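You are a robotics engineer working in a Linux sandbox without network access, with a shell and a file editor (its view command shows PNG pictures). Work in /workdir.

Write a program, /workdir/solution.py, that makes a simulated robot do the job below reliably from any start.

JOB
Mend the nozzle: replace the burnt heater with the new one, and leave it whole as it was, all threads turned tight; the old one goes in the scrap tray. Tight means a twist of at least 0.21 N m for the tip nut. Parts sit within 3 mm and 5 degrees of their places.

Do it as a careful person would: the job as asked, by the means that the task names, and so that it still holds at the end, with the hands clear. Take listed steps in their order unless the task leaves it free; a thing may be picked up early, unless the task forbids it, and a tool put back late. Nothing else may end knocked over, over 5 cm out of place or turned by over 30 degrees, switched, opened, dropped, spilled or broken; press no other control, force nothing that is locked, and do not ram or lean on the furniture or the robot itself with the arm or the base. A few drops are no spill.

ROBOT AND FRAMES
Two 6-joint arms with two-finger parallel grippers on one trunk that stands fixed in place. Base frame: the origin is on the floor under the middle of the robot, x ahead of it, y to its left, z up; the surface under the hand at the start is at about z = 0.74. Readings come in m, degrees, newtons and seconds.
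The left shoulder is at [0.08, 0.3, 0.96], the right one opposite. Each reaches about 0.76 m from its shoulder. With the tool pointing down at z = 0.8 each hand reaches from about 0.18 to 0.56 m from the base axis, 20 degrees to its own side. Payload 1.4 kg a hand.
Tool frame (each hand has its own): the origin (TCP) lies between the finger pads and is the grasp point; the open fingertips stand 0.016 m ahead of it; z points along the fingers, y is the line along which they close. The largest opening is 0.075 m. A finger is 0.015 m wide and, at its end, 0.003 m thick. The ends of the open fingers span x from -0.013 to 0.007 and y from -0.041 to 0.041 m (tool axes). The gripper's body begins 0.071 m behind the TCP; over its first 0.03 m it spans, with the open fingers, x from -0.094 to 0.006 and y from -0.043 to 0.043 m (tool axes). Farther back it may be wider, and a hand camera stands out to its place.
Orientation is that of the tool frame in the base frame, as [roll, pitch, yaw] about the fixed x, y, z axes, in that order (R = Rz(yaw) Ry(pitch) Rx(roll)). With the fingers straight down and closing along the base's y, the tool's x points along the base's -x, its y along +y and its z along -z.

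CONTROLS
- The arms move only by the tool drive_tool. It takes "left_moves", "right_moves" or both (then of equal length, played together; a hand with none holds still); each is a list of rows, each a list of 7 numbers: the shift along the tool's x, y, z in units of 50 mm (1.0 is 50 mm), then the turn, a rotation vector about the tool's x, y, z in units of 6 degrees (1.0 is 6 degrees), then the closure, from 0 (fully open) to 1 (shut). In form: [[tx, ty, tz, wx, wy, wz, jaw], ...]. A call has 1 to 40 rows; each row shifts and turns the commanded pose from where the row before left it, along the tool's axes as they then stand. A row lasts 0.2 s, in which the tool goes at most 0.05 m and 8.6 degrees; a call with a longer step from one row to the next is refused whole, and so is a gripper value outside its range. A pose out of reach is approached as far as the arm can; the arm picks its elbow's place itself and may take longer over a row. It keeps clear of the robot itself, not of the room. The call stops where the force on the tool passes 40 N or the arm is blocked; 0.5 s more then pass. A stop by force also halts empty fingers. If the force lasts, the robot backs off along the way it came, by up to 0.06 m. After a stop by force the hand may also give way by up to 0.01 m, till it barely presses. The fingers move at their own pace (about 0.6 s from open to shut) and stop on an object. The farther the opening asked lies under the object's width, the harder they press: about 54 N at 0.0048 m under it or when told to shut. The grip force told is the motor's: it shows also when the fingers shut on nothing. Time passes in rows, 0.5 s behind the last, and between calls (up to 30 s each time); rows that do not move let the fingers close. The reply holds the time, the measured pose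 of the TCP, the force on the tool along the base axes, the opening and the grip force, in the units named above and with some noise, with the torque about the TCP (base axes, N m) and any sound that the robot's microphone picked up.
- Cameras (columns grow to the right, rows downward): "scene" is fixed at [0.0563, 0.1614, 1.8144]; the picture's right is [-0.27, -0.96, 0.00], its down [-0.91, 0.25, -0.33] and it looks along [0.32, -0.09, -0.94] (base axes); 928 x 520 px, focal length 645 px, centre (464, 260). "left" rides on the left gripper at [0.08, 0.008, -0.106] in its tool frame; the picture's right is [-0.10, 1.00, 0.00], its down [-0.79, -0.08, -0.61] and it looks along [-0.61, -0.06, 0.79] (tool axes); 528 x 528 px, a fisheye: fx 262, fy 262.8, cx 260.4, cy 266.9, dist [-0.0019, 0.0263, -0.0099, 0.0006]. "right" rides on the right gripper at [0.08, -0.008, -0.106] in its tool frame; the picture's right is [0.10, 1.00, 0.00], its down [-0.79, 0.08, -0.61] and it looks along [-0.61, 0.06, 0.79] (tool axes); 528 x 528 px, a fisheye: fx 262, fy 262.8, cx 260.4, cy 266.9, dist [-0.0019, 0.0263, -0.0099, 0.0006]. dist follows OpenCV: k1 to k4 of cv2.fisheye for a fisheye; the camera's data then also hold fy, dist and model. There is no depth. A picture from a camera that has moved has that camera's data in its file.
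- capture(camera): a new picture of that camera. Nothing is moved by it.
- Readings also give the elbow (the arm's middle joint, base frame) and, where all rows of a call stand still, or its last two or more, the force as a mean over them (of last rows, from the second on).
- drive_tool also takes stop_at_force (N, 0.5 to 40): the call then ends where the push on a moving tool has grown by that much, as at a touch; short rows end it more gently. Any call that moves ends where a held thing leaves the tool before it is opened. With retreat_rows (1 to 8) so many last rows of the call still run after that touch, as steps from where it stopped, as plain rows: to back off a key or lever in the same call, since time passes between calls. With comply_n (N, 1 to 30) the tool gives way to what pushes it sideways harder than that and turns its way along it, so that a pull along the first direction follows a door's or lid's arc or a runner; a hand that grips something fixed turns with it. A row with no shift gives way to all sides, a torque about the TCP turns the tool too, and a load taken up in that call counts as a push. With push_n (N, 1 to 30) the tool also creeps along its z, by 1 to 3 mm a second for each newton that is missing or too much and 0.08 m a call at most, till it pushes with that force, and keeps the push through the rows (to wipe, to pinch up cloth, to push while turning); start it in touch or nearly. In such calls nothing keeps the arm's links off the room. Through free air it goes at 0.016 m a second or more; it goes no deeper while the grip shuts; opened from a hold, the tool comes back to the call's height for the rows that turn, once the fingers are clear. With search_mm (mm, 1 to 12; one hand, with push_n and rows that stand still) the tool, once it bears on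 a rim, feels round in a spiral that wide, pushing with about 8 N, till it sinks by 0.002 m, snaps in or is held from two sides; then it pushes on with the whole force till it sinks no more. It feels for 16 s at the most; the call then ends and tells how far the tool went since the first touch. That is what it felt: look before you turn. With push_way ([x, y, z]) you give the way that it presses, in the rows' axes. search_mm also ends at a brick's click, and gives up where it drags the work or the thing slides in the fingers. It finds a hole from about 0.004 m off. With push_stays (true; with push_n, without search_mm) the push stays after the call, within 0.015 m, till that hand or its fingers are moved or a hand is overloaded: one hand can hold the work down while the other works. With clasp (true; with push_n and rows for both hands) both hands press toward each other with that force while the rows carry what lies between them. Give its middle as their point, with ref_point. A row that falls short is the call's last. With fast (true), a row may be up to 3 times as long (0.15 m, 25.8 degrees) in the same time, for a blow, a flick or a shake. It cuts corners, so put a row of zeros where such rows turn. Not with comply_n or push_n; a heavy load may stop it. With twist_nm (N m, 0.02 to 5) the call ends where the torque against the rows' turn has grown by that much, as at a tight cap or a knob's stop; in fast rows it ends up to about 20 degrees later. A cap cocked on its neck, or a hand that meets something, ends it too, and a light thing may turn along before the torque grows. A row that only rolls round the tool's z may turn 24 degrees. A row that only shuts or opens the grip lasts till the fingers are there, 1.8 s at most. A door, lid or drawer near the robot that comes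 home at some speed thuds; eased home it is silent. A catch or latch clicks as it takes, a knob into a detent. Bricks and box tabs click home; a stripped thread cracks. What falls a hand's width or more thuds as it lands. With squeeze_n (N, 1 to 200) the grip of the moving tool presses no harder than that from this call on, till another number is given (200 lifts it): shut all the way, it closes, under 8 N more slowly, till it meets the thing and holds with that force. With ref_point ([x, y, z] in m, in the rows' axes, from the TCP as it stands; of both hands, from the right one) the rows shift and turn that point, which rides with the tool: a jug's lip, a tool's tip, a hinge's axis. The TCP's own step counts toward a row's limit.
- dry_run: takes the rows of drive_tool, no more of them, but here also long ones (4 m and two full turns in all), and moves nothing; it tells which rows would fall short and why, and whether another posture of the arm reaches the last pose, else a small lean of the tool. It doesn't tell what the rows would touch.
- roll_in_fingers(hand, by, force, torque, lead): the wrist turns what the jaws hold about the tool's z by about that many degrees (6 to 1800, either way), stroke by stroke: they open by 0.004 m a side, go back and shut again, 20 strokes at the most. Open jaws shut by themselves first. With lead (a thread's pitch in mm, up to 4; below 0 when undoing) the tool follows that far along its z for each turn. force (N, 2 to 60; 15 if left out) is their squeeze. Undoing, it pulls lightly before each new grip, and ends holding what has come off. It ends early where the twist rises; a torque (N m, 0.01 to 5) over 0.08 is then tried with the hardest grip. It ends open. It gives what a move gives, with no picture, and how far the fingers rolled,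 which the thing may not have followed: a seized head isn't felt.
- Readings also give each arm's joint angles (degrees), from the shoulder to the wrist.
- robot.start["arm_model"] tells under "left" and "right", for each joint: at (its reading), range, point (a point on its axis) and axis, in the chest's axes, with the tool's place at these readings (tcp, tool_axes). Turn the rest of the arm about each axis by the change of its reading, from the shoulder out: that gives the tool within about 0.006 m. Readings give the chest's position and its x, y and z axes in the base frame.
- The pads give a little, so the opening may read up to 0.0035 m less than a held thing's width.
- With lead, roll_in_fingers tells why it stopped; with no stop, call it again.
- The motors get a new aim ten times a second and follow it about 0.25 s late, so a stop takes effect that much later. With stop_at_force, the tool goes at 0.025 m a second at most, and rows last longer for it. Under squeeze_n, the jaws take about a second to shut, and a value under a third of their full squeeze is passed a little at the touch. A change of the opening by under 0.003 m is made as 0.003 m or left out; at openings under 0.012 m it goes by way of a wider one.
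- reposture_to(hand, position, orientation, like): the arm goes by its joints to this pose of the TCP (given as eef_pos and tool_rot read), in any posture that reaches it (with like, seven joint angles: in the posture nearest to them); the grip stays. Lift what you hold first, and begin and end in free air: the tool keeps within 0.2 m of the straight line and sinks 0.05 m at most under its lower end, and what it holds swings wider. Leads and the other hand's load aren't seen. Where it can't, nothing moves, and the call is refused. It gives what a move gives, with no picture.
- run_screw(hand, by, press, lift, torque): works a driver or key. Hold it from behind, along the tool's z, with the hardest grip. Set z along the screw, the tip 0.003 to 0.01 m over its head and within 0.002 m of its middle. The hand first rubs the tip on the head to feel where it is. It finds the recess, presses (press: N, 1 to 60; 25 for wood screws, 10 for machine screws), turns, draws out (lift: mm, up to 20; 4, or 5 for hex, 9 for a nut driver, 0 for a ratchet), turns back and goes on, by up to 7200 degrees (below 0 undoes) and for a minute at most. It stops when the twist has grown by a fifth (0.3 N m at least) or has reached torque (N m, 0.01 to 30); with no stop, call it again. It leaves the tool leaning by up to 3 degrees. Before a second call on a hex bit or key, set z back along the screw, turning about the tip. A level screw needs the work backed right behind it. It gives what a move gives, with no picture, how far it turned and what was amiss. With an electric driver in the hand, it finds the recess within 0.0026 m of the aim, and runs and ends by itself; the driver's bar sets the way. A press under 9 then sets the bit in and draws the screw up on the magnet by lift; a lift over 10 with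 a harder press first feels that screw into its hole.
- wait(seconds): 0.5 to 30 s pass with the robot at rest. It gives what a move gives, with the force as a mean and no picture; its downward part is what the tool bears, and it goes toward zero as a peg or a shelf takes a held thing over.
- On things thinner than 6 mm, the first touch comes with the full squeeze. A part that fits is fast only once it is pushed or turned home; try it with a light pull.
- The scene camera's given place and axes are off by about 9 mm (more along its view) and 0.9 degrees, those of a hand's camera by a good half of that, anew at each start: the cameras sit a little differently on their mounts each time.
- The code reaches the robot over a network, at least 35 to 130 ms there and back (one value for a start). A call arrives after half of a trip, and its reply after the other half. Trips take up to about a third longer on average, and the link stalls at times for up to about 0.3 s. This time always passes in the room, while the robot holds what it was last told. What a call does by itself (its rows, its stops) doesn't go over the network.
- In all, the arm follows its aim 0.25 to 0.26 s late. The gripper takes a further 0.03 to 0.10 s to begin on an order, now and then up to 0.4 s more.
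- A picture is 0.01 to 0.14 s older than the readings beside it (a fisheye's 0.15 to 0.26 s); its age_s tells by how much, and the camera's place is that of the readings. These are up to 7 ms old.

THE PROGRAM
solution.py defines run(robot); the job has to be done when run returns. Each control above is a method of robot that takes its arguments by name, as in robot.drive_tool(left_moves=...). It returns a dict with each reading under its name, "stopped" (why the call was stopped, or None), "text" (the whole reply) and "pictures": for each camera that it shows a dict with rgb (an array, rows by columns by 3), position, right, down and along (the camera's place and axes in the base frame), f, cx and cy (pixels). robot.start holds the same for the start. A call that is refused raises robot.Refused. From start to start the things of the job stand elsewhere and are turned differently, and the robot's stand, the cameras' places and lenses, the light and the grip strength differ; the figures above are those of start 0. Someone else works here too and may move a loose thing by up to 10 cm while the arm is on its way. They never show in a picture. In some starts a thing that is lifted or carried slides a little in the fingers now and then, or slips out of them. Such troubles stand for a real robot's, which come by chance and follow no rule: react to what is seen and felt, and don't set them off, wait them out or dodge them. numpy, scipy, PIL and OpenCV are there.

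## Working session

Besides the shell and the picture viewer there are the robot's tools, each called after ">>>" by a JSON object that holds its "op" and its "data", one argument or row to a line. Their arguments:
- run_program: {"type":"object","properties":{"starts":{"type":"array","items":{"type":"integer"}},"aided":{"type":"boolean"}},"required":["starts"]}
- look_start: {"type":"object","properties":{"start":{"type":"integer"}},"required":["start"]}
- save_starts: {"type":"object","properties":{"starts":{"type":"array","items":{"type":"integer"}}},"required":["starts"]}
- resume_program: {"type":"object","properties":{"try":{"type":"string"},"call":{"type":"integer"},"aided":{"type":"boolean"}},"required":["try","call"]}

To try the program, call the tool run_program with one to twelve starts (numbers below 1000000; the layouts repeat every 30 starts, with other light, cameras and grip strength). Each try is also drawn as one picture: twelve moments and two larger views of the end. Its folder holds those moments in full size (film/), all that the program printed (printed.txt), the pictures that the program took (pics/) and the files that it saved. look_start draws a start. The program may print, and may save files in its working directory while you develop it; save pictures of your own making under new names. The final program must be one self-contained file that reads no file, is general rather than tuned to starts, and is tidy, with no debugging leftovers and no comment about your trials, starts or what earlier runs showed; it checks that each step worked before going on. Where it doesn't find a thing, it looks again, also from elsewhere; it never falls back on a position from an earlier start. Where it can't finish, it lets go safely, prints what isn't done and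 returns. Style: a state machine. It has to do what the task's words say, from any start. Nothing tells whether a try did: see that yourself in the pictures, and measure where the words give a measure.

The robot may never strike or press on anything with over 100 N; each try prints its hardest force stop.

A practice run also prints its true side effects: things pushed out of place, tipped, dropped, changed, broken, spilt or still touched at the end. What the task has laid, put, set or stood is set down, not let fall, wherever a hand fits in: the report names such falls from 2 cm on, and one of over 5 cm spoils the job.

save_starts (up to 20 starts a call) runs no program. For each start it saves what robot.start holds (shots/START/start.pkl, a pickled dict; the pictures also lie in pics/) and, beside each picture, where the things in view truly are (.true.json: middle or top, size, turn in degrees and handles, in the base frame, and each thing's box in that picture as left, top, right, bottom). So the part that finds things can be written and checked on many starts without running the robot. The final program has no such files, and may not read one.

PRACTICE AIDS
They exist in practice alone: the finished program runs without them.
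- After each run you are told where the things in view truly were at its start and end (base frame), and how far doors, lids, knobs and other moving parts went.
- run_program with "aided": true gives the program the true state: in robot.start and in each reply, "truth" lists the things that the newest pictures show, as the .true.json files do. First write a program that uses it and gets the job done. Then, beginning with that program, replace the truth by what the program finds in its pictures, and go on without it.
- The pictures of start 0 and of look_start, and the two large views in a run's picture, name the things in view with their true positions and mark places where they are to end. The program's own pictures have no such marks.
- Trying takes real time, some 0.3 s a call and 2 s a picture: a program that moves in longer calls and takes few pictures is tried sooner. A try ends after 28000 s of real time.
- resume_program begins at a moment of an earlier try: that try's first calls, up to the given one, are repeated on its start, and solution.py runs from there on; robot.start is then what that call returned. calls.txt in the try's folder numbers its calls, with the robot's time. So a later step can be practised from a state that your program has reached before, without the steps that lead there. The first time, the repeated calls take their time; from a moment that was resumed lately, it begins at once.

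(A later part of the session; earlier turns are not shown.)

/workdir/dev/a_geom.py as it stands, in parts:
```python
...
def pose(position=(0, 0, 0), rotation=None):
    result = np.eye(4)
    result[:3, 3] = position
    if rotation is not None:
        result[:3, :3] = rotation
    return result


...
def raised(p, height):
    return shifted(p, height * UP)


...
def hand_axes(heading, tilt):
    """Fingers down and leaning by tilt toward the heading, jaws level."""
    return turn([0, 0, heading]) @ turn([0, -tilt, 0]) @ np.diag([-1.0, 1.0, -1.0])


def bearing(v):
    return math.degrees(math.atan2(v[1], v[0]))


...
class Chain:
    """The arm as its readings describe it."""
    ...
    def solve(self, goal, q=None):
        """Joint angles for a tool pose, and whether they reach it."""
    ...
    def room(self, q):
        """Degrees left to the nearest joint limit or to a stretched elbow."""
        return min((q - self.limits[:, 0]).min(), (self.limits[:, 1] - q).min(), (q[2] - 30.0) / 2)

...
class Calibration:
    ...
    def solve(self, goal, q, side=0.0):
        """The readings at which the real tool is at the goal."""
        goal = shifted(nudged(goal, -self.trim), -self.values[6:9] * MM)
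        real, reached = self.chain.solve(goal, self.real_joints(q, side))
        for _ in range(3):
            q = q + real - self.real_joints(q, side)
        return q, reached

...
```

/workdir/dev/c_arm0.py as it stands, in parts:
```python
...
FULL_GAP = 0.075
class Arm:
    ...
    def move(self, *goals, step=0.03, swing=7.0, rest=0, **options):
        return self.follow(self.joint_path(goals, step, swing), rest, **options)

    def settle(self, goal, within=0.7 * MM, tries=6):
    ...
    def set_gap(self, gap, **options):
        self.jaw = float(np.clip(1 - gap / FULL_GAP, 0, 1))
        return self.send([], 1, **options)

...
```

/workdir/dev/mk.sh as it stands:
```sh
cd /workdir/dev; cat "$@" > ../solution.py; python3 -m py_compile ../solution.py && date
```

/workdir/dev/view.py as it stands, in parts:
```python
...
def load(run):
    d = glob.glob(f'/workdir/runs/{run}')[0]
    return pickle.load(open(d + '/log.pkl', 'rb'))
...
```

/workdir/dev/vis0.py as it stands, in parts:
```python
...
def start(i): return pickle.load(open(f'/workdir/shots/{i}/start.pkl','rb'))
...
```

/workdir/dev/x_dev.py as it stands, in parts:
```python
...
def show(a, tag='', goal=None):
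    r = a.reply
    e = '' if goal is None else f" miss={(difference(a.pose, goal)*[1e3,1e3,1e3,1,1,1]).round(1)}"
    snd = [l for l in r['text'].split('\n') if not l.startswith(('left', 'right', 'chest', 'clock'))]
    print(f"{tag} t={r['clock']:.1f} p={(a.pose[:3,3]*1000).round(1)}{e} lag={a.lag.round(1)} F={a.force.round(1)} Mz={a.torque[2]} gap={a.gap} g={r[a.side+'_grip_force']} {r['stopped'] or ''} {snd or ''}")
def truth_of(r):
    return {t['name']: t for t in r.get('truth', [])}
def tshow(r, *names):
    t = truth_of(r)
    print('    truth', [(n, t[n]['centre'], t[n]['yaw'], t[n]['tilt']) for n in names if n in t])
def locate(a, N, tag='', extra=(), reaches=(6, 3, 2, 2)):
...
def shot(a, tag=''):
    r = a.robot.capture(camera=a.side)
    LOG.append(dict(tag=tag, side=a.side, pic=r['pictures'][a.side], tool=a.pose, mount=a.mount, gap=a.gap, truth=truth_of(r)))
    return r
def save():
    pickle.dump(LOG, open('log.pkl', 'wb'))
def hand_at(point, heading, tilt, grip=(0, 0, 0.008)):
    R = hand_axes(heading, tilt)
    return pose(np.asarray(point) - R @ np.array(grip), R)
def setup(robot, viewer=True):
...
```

View /workdir/pics/a.png

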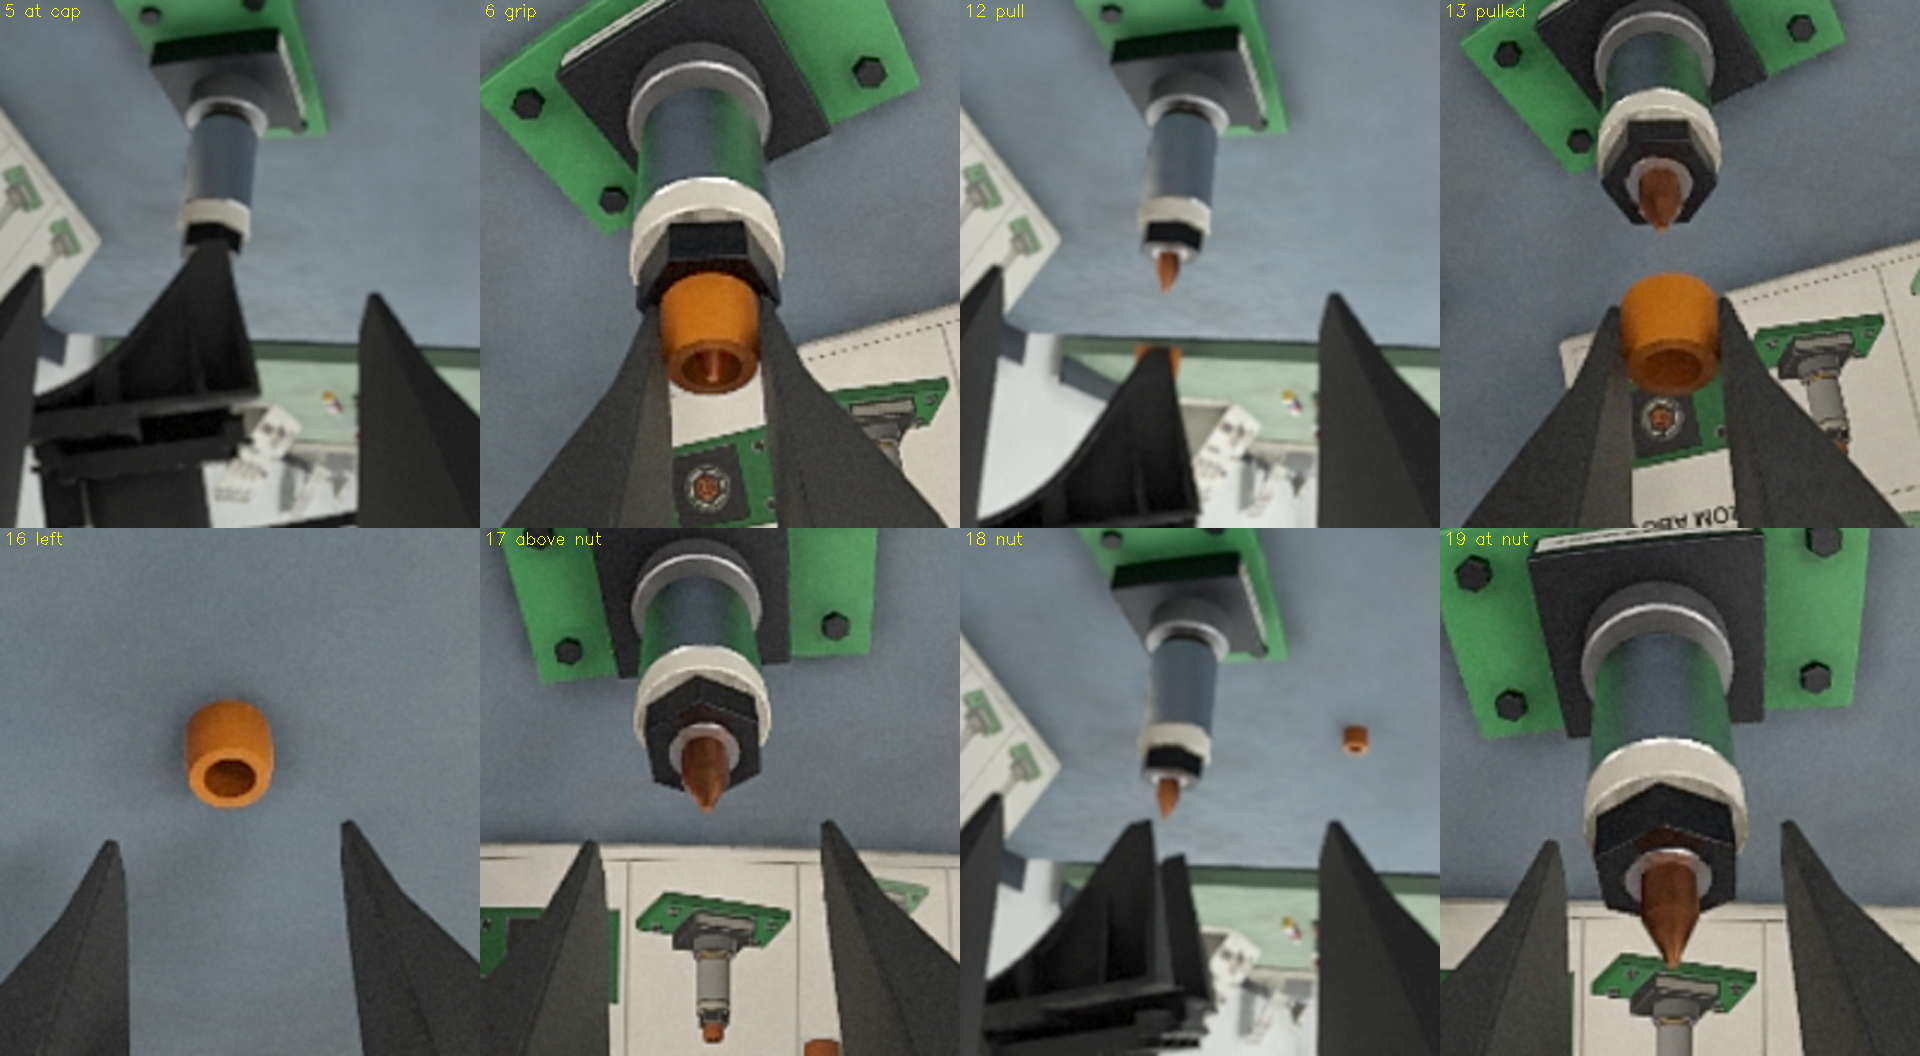

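```bash
cd /workdir/dev && cat a_geom.py > /tmp/t.py && cat >> /tmp/t.py <<'E'
import pickle
s=pickle.load(open('/workdir/shots/0/start.pkl','rb')); C=Chain(s,'left')
for y in (0.05,0.2):
  for z in (0.128,0.16,0.21):
    for tilt in (10,15,20,25,30):
        o=[]
        for hd in (-120,-90,-60,-30,0,30,60,90):
            R=hand_axes(hd,tilt); q,ok=C.solve(pose(np.array([.48,y,.74+z])-R@[0,0,.008],R))
            o.append(f'{C.room(q):4.0f}/{q[2]:3.0f}' if ok else '   -    ')
        print(y,z,tilt,' '.join(o))
E
python3 /tmp/t.py
```

```text
0.05 0.128 10    8/ 46    8/ 46    8/ 46    8/ 46    8/ 46    8/ 46    8/ 46   -2/ 46
0.05 0.128 15    8/ 46   12/ 54   14/ 59   15/ 60   14/ 58   12/ 53    8/ 46   -4/ 36
0.05 0.128 20    8/ 46   15/ 60   19/ 68   21/ 71   19/ 68   15/ 60    7/ 45    -    
0.05 0.128 25    7/ 45   18/ 66   23/ 77   25/ 80   23/ 77   17/ 65    6/ 43    -    
0.05 0.128 30    6/ 44   20/ 71   27/ 85   29/ 89   27/ 84   20/ 70    4/ 41    -    
0.05 0.16 10    1/ 36    3/ 36    3/ 36    3/ 36    3/ 36    3/ 36    1/ 36   -4/ 36
0.05 0.16 15    0/ 35    8/ 46   11/ 51   12/ 53   11/ 51    8/ 45   -0/ 35    -    
0.05 0.16 20   -0/ 35   12/ 53   16/ 62   18/ 65   16/ 62   11/ 52   -2/ 33    -    
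0.05 0.16 25   -2/ 34   15/ 59   21/ 72   23/ 75   21/ 71   14/ 58   -3/ 31    -    
0.05 0.16 30   -3/ 32   17/ 65   25/ 80   27/ 84   25/ 79   17/ 64   -6/ 28    -    
0.05 0.21 10    -        -        -        -        -        -        -        -    
0.05 0.21 15    -        -        0/ 31    2/ 34    0/ 30    -        -        -    
0.05 0.21 20    -        2/ 34    9/ 48   11/ 52    9/ 48    1/ 33    -        -    
0.05 0.21 25    -        7/ 44   15/ 60   17/ 65   15/ 60    6/ 43    -        -    
0.05 0.21 30    -       11/ 52   20/ 70   22/ 75   20/ 69   10/ 50    -        -    
0.2 0.128 10   13/ 76   23/ 76   23/ 76   23/ 76   23/ 76   23/ 76   23/ 76   16/ 76
0.2 0.128 15   10/ 73   24/ 78   26/ 82   27/ 84   27/ 84   26/ 82   24/ 78   14/ 74
0.2 0.128 20    8/ 70   25/ 80   29/ 87   31/ 92   31/ 92   29/ 88   25/ 80   11/ 71
0.2 0.128 25    5/ 67   25/ 81   31/ 92   34/ 99   34/ 99   32/ 93   26/ 82    9/ 68
0.2 0.128 30    2/ 63   26/ 82   34/ 97   38/105   38/106   34/ 98   27/ 84    6/ 65
0.2 0.16 10   13/ 70   18/ 70   20/ 70   20/ 70   20/ 70   20/ 70   19/ 70   14/ 70
0.2 0.16 15   10/ 67   20/ 72   23/ 76   24/ 79   24/ 79   23/ 77   21/ 73   11/ 68
0.2 0.16 20    6/ 64   21/ 74   26/ 82   28/ 87   28/ 87   26/ 83   23/ 75    8/ 65
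0.2 0.16 25    3/ 60   22/ 76   29/ 88   32/ 94   32/ 94   29/ 88   24/ 77    5/ 62
0.2 0.16 30   -2/ 56   23/ 77   31/ 93   35/101   36/101   32/ 94   24/ 79    1/ 59
0.2 0.21 10    1/ 58    7/ 58   11/ 58   14/ 58   14/ 58   11/ 58    7/ 58    2/ 58
0.2 0.21 15   -2/ 54    8/ 60   17/ 65   19/ 68   19/ 68   18/ 66    9/ 61   -1/ 55
0.2 0.21 20   -6/ 50   10/ 63   21/ 72   23/ 77   23/ 77   21/ 72   11/ 64   -4/ 52
0.2 0.21 25  -10/ 46   11/ 64   24/ 78   27/ 85   27/ 85   24/ 79   13/ 66   -8/ 48
0.2 0.21 30  -15/ 40   12/ 66   27/ 83   31/ 92   31/ 92   27/ 85   15/ 68  -12/ 44
```

```bash
cd /workdir/dev && cat > e5.py <<'E'
def run(robot):
    try: body(robot)
    finally: save()
def take_cap(L, N, n, h):
    L.jaw = 1 - 0.05 / FULL_GAP
    g = hand_at(n + [0, 0, 0.141], h, 15)
    L.move(raised(g, 0.03)); locate(L, N, 'above')
    L.move(g, step=0.008); L.settle(g, 0.0015, 2)
    L.set_gap(0, squeeze_n=40)
    L.move(raised(g, 0.04), step=0.006); show(L, 'pull')
    put(L, N, n + [-0.1, 0.16, 0], 0.009, 15, 0.2)
def put(L, N, p, hgt, tilt, top):
    hp = bearing(p - [0.06, 0.3, 0])
    gp = hand_at(p + [0, 0, hgt], hp, tilt)
    L.move(raised(gp, top - hgt), raised(gp, 0.012)); locate(L, N, 'over')
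    L.move(raised(gp, -0.002), step=0.003); show(L, 'down', gp)
    L.set_gap(0.055)
    L.move(raised(gp, 0.04)); locate(L, N, 'left')
    L.move(raised(gp, 0.19 - hgt))
def body(robot):
    L, R, N, n, h = setup(robot)
    take_cap(L, N, n, h)
    z = 0.128
    at = lambda hd, z: hand_at(n + [0, 0, z], hd, 15)
    L.move(at(-60, z + 0.04)); locate(L, N, 'above nut')
    L.move(at(-60, z), step=0.008); locate(L, N, 'at nut')
    for k in range(4):
        L.settle(at(-60, z), 0.0012, 2)
        L.set_gap(0, squeeze_n=50); show(L, 'grip', at(-60, z))
        if k == 0:
            for hd in (-56, -52, -48, -44, -40):
                L.move(at(hd, z)); show(L, 'turn', at(hd, z))
        L.move(at(60, z)); show(L, 'turn', at(60, z)); 
        r = locate(L, N, 'turned'); tshow(r, 'tip nut'); shot(R, 'turned')
        z = truth_of(r)['tip nut']['centre'][2] - 0.74 + 0.0035
        L.set_gap(0.05)
        L.move(at(-60, z)); 
E
sh mk.sh a_geom.py b_vision0.py c_arm0.py x_dev.py e5.py
```

```text
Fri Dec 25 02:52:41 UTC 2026
```

>>> {"op": "run_program", "data": {
  "starts": [0],
  "aided": true
}}

```text
start 0: the program ran to its end; ended at 83 s after 56 calls; force stops 0; side effects: none; picture: runs/007_start0/film.png
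truly, at the start (base frame, m): new heater middle [0.28, -0.023, 0.768], turned -23.0 degrees; shield tube middle [0.48, 0.1, 0.823], turned -90.0 degrees; insulating ring middle [0.48, 0.1, 0.853], turned -90.0 degrees; tip nut middle [0.48, 0.1, 0.865], turned -90.0 degrees; tip cap middle [0.48, 0.1, 0.881], turned -90.0 degrees; burnt heater middle [0.48, 0.1, 0.817], turned -90.0 degrees; scrap top [0.5, -0.18, 0.744], turned -90.0 degrees; scrap tray middle [0.5, -0.18, 0.754], turned -90.0 degrees; core middle [0.249, 0.08, 0.764], turned -78.0 degrees; leaflet middle [0.758, 0.129, 0.873], turned -99.0 degrees
truly, at the end (base frame, m): new heater middle [0.28, -0.023, 0.768], turned -23.0 degrees; shield tube middle [0.48, 0.1, 0.823], turned -90.0 degrees; insulating ring middle [0.48, 0.1, 0.853], turned -90.0 degrees; tip nut middle [0.48, 0.1, 0.867], turned 31.0 degrees; tip cap middle [0.373, 0.261, 0.748], turned -70.0 degrees; burnt heater middle [0.48, 0.1, 0.818], turned -90.0 degrees; scrap tray middle [0.5, -0.18, 0.754], turned -90.0 degrees; core middle [0.249, 0.08, 0.764], turned -78.0 degrees; leaflet middle [0.758, 0.129, 0.873], turned -99.0 degrees
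1.5 p=[479.2  98.8 877.7] miss=[ 0.3 -3.   2.  -0.9  0.1 -0.3] lag=[-0.   0.1  0.  -0.5  0.2 -0.3] F=[-0.4  0.2  0.2] Mz=-0.01 gap=0.0281 g=54.4  
turn t=32.4 p=[479.6  99.7 877.9] miss=[ 0.8 -2.   2.1 -0.7 -0.1 -0.8] lag=[-0.1 -0.9  1.2 -0.9  1.4  1.2] F=[ 1.3 -0.5  1.3] Mz=-0.16 gap=0.0281 g=53.9  
turn t=33.3 p=[479.7  99.5 878.3] miss=[ 1.  -2.2  2.6 -0.9 -0.5 -0.9] lag=[ 0.2 -0.4  0.4 -0.1  1.5  1.2] F=[ 6.3 -1.4  2.3] Mz=-0.15 gap=0.0281 g=54.2  
turn t=34.1 p=[480.   99.6 877.2] miss=[ 1.4 -1.9  1.5 -0.8 -0.4 -0.7] lag=[0.1 0.9 0.1 0.3 1.4 1.1] F=[-1.8  0.8  2.5] Mz=-0.11 gap=0.028 g=53.7  
turn t=35.0 p=[480.1  99.7 877.5] miss=[ 1.6 -1.7  1.8 -0.7 -0.3 -0.4] lag=[ 0.2  0.3  1.  -0.2  1.3  0.8] F=[ 1.1 -0.1  3.7] Mz=-0.07 gap=0.028 g=53.8  
turn t=35.8 p=[480.3  99.8 878. ] miss=[ 1.8 -1.6  2.3 -0.8 -0.6 -0.3] lag=[ 0.2 -0.1  0.5 -0.   1.3  0.7] F=[ 3.2 -0.3  2.9] Mz=-0.01 gap=0.028 g=53.9  
turn t=39.5 p=[478.2 102.7 877.5] miss=[-0.8  4.5  1.8  0.1  0.5  0.5] lag=[ 0.4  0.9 -0.4 -0.3  0.8  0.5] F=[-5.8  3.4  0.2] Mz=-0.02 gap=0.0281 g=54.3  
  locate turned step=[ 1.8 -0.9  0.5  0.9  0.1 -0.3] hits=285 share=0.91
    truth [('tip nut', [0.48, 0.1, 0.865], 30.0, 0)]
grip t=47.6 p=[478.1 102.1 876.7] miss=[-0.8  0.3  0.5  0.1  0.2  0.3] lag=[-0.4 -0.5 -0.1 -0.   0.6 -0.3] F=[ 0.1 -0.6  0. ] Mz=-0.04 gap=0.0283 g=54.0  
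turn t=52.1 p=[478.   98.7 876.3] miss=[-1.   0.5  0.1 -0.9  0.7  0.4] lag=[ 0.1  0.8 -0.4  0.1  1.7  0.4] F=[-6.9  3.  -0.3] Mz=-0.06 gap=0.0282 g=53.4  
  locate turned step=[-0.3 -0.6 -0.1 -0.2 -0.  -0. ] hits=280 share=0.90
    truth [('tip nut', [0.48, 0.1, 0.866], 151.0, 0)]
grip t=60.8 p=[477.5 101.4 876.2] miss=[-1.5 -0.4 -1.  -0.4  0.5 -0.3] lag=[ 0.   0.2 -0.7  0.3 -0.  -0.1] F=[-2.3  0.7 -0.3] Mz=0.0 gap=0.0283 g=53.9  
turn t=65.0 p=[477.5  97.5 876.5] miss=[-1.5 -0.7 -0.7 -1.3  0.6  0.4] lag=[ 0.1  1.2 -1.5  1.   2.   0.4] F=[-5.   2.2  0.9] Mz=-0.05 gap=0.0282 g=53.7  
  locate turned step=[ 0.   0.4 -0.1 -0.   0.1 -0. ] hits=279 share=0.90
    truth [('tip nut', [0.48, 0.1, 0.866], -89.0, 0)]
grip t=73.4 p=[477.5 102.3 877.3] miss=[-1.4  0.5  0.1  0.2  0.   0.1] lag=[-0.2  1.1 -1.1  0.5  0.5 -0. ] F=[-1.   0.3  0.1] Mz=0.01 gap=0.0282 g=54.0  
turn t=77.6 p=[477.6  98.  877.4] miss=[-1.4 -0.3  0.1 -0.7  0.9  0.2] lag=[ 0.   0.6 -0.2 -0.2  1.5  0.5] F=[-3.9  3.3  0.5] Mz=0.02 gap=0.0282 g=54.0  
  locate turned step=[ 0.2 -0.2  0.2  0.1  0.1  0.1] hits=280 share=0.90
    truth [('tip nut', [0.48, 0.1, 0.867], 31.0, 0)]
```

```bash
cd /workdir/dev && tail -n +10 ../runs/007_start0/printed.txt | head -14; python3 view.py 007_start0
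```

```text
  locate above nut step=[-4.7  1.8  4.3  1.9 -1.2  2.7] hits=239 share=0.90
  locate at nut step=[-2.6  1.3  0.1 -0.3 -0.3 -0.1] hits=302 share=0.98
grip t=31.5 p=[479.2  98.8 877.7] miss=[ 0.3 -3.   2.  -0.9  0.1 -0.3] lag=[-0.   0.1  0.  -0.5  0.2 -0.3] F=[-0.4  0.2  0.2] Mz=-0.01 gap=0.0281 g=54.4  
turn t=32.4 p=[479.6  99.7 877.9] miss=[ 0.8 -2.   2.1 -0.7 -0.1 -0.8] lag=[-0.1 -0.9  1.2 -0.9  1.4  1.2] F=[ 1.3 -0.5  1.3] Mz=-0.16 gap=0.0281 g=53.9  
turn t=33.3 p=[479.7  99.5 878.3] miss=[ 1.  -2.2  2.6 -0.9 -0.5 -0.9] lag=[ 0.2 -0.4  0.4 -0.1  1.5  1.2] F=[ 6.3 -1.4  2.3] Mz=-0.15 gap=0.0281 g=54.2  
turn t=34.1 p=[480.   99.6 877.2] miss=[ 1.4 -1.9  1.5 -0.8 -0.4 -0.7] lag=[0.1 0.9 0.1 0.3 1.4 1.1] F=[-1.8  0.8  2.5] Mz=-0.11 gap=0.028 g=53.7  
turn t=35.0 p=[480.1  99.7 877.5] miss=[ 1.6 -1.7  1.8 -0.7 -0.3 -0.4] lag=[ 0.2  0.3  1.  -0.2  1.3  0.8] F=[ 1.1 -0.1  3.7] Mz=-0.07 gap=0.028 g=53.8  
turn t=35.8 p=[480.3  99.8 878. ] miss=[ 1.8 -1.6  2.3 -0.8 -0.6 -0.3] lag=[ 0.2 -0.1  0.5 -0.   1.3  0.7] F=[ 3.2 -0.3  2.9] Mz=-0.01 gap=0.028 g=53.9  
turn t=39.5 p=[478.2 102.7 877.5] miss=[-0.8  4.5  1.8  0.1  0.5  0.5] lag=[ 0.4  0.9 -0.4 -0.3  0.8  0.5] F=[-5.8  3.4  0.2] Mz=-0.02 gap=0.0281 g=54.3  
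  locate turned step=[ 1.8 -0.9  0.5  0.9  0.1 -0.3] hits=285 share=0.91
    truth [('tip nut', [0.48, 0.1, 0.865], 30.0, 0)]
grip t=47.6 p=[478.1 102.1 876.7] miss=[-0.8  0.3  0.5  0.1  0.2  0.3] lag=[-0.4 -0.5 -0.1 -0.   0.6 -0.3] F=[ 0.1 -0.6  0. ] Mz=-0.04 gap=0.0283 g=54.0  
turn t=52.1 p=[478.   98.7 876.3] miss=[-1.   0.5  0.1 -0.9  0.7  0.4] lag=[ 0.1  0.8 -0.4  0.1  1.7  0.4] F=[-6.9  3.  -0.3] Mz=-0.06 gap=0.0282 g=53.4  
  locate turned step=[-0.3 -0.6 -0.1 -0.2 -0.  -0. ] hits=280 share=0.90
[(0, 'l', 'first'), (1, 'r', 'first'), (2, 'l', 'above'), (3, 'l', 'over'), (4, 'l', 'left'), (5, 'l', 'above nut'), (6, 'l', 'at nut'), (7, 'l', 'turned'), (8, 'r', 'turned'), (9, 'l', 'turned'), (10, 'r', 'turned'), (11, 'l', 'turned'), (12, 'r', 'turned'), (13, 'l', 'turned'), (14, 'r', 'turned')]
```

```bash
cd /workdir; ls; ls dev runs; cat dev/mk.sh; cat dev/a_geom.py
```

```text
__pycache__
dev
pics
runs
shots
solution.py
start0
dev:
a_geom.py
b_vision0.py
ba0.py
ba1.pkl
ba1.py
ba2.py
ba3.py
ba4.py
ba5.py
ba6.py
c_arm0.py
e1.py
e2.py
e3.py
e4.py
e5.py
fing.pkl
fing.py
fing2.pkl
fing2.py
fit0.py
kin0.py
lib0.py
mk.sh
view.py
vis0.py
x_dev.py

runs:
003_start0
004_start0
004_start1
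004_start20
004_start25
005_start0
005_start20
006_start0
007_start0
cd /workdir/dev; cat "$@" > ../solution.py; python3 -m py_compile ../solution.py && date
import math

import cv2
import numpy as np
from scipy.optimize import least_squares
from scipy.spatial.transform import Rotation

# ---------------------------------------------------------------------------
# Geometry helpers. Lengths are in metres, angles in degrees, poses are 4 x 4.
# ---------------------------------------------------------------------------
MM = 0.001
UP = np.array([0.0, 0.0, 1.0])
TABLE_Z = 0.74


def unit(v):
    v = np.asarray(v, float)
    return v / (np.linalg.norm(v, axis=-1, keepdims=True) + 1e-12)


def length(v):
    return float(np.linalg.norm(v))


def turn(vector):
    """Rotation matrix of a rotation vector."""
    return cv2.Rodrigues(np.radians(np.asarray(vector, float)))[0]


def turn_of(matrix):
    return Rotation.from_matrix(matrix).as_rotvec(degrees=True)


def pose(position=(0, 0, 0), rotation=None):
    result = np.eye(4)
    result[:3, 3] = position
    if rotation is not None:
        result[:3, :3] = rotation
    return result


def inverse(p):
    return pose(-p[:3, :3].T @ p[:3, 3], p[:3, :3].T)


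def apply(p, points):
    return np.asarray(points, float) @ p[:3, :3].T + p[:3, 3]


def shifted(p, shift):
    return pose(p[:3, 3] + shift, p[:3, :3])


def raised(p, height):
    return shifted(p, height * UP)


def nudged(p, step):
    """Shift a pose by step[:3] and turn it about its own origin by step[3:]."""
    return pose(p[:3, 3] + step[:3], turn(step[3:]) @ p[:3, :3])


def difference(a, b):
    """The step that nudges b onto a."""
    return np.r_[a[:3, 3] - b[:3, 3], turn_of(a[:3, :3] @ b[:3, :3].T)]


def hand_axes(heading, tilt):
    """Fingers down and leaning by tilt toward the heading, jaws level."""
    return turn([0, 0, heading]) @ turn([0, -tilt, 0]) @ np.diag([-1.0, 1.0, -1.0])


def bearing(v):
    return math.degrees(math.atan2(v[1], v[0]))


def direction(heading):
    return np.array([math.cos(math.radians(heading)), math.sin(math.radians(heading)), 0.0])


def angle_between(a, b):
    return math.degrees(math.acos(np.clip(unit(a) @ unit(b), -1, 1)))


def wrapped(angle, period=360.0):
    return (angle + period / 2) % period - period / 2


# ---------------------------------------------------------------------------
# Kinematics, with the errors that lie between the readings and the real hand
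# ---------------------------------------------------------------------------
JOINTS = [0, 1, 3, 4, 5, 6]


class Chain:
    """The arm as its readings describe it."""

    def __init__(self, start, side):
        model = start["arm_model"][side]
        chest = np.array(start["chest position"], float)
        chest = np.round(chest, 3)
        self.rest = np.array(model["at"], float)[JOINTS]
        self.limits = np.array(model["range"], float)[JOINTS]
        self.points = np.array(model["point"], float)[JOINTS] + chest
        self.axes = unit(np.array(model["axis"], float)[JOINTS])
        axes = Rotation.from_matrix(np.array(model["tool_axes"]).T).as_matrix()
        self.tool = pose(np.array(model["tcp"]) + chest, axes)

    def frames(self, q):
        """Tool pose, and each joint's axis and a point on it."""
        rotation, shift = np.eye(3), np.zeros(3)
        axes, points = np.empty((6, 3)), np.empty((6, 3))
        for j in range(6):
            axes[j] = rotation @ self.axes[j]
            points[j] = rotation @ self.points[j] + shift
            rotation = rotation @ turn(self.axes[j] * (q[j] - self.rest[j]))
            shift = points[j] - rotation @ self.points[j]
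        return pose(shift, rotation) @ self.tool, axes, points

    def forward(self, q):
        return self.frames(q)[0]

    def jacobian(self, q):
        """Step of the tool (m, degrees) for a degree of each joint."""
        tool, axes, points = self.frames(q)
        return tool, np.vstack([np.radians(np.cross(axes, tool[:3, 3] - points).T), axes.T])

    def solve(self, goal, q=None):
        """Joint angles for a tool pose, and whether they reach it."""
        q = self.rest.copy() if q is None else np.array(q, float)
        weight = np.array([200.0] * 3 + [1.0] * 3)
        for _ in range(40):
            tool, jac = self.jacobian(q)
            error = difference(goal, tool) * weight
            if np.abs(error).max() < 2e-3:
                return q, True
            jac = jac * weight[:, None]
            step = np.linalg.solve(jac.T @ jac + 1e-4 * np.eye(6), jac.T @ error)
            q = q + step * min(1.0, 20.0 / np.abs(step).max())
            q[2] = max(q[2], 18.0)
        return q, False

    def room(self, q):
        """Degrees left to the nearest joint limit or to a stretched elbow."""
        return min((q - self.limits[:, 0]).min(), (self.limits[:, 1] - q).min(), (q[2] - 30.0) / 2)

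    def weight_torques(self, q):
        tool, axes, points = self.frames(q)
        centres = np.array([(points[1] + points[2]) / 2, (points[2] + points[3]) / 2,
                            (points[3] + points[4]) / 2, points[5], apply(tool, [-0.035, 0, -0.09])])
        weights = -9.81 * np.array([1.4, 1.0, 0.45, 0.4, 0.7])
        torques = np.zeros(6)
        for j in range(1, 5):
            lever = weights[j - 1:] @ (centres[j - 1:] - points[j])
            torques[j] = axes[j, 0] * lever[1] - axes[j, 1] * lever[0]
        return torques


class Calibration:
    """Joint offsets, sag and a shift, fitted to hand poses seen by the camera."""

    PRIOR = np.r_[np.zeros(9), 0.07, 0.2, 0.5, 1.3]
    SPREAD = np.r_[1.5, 0.8, 0.8, 3, 2, 2, 12, 12, 8, 0.03, 0.12, 0.15, 0.25]
    NOISE = np.array([1.2 * MM] * 3 + [0.2] * 3)
    PLAY = -0.16

    def __init__(self, chain):
        self.chain = chain
        self.values = self.PRIOR.copy()
        self.sightings = []
        self.trim = np.zeros(6)

    def real_joints(self, q, side):
        sag = np.r_[0, self.values[9:], 0] * self.chain.weight_torques(q)
        return q + self.values[:6] + sag + np.r_[self.PLAY * side, np.zeros(5)]

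    def modelled(self, q, side):
        return shifted(self.chain.forward(self.real_joints(q, side)), self.values[6:9] * MM)

    def forward(self, q, side):
        """Real tool pose; side tells which way the first joint last moved."""
        return nudged(self.modelled(q, side), self.trim)

    def solve(self, goal, q, side=0.0):
        """The readings at which the real tool is at the goal."""
        goal = shifted(nudged(goal, -self.trim), -self.values[6:9] * MM)
        real, reached = self.chain.solve(goal, self.real_joints(q, side))
        for _ in range(3):
            q = q + real - self.real_joints(q, side)
        return q, reached

    def learn(self, q, side, seen):
        self.sightings = [s for s in self.sightings if np.abs(s[0] - q).max() > 4][-24:]
        self.sightings.append((q.copy(), side, seen))
        for _ in range(2):
            rows = [np.diag(1 / self.SPREAD)]
            errors = [(self.PRIOR - self.values) / self.SPREAD]
            for joints, way, where in self.sightings:
                jac = self.chain.jacobian(self.real_joints(joints, way))[1]
                sag = (jac * self.chain.weight_torques(joints))[:, 1:5]
                rows.append(np.hstack([jac, np.eye(6)[:, :3] * MM, sag]) / self.NOISE[:, None])
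                errors.append(difference(where, self.modelled(joints, way)) / self.NOISE)
            self.values = self.values + np.linalg.lstsq(np.vstack(rows), np.concatenate(errors), rcond=None)[0]
        self.trim = difference(seen, self.modelled(q, side))
```

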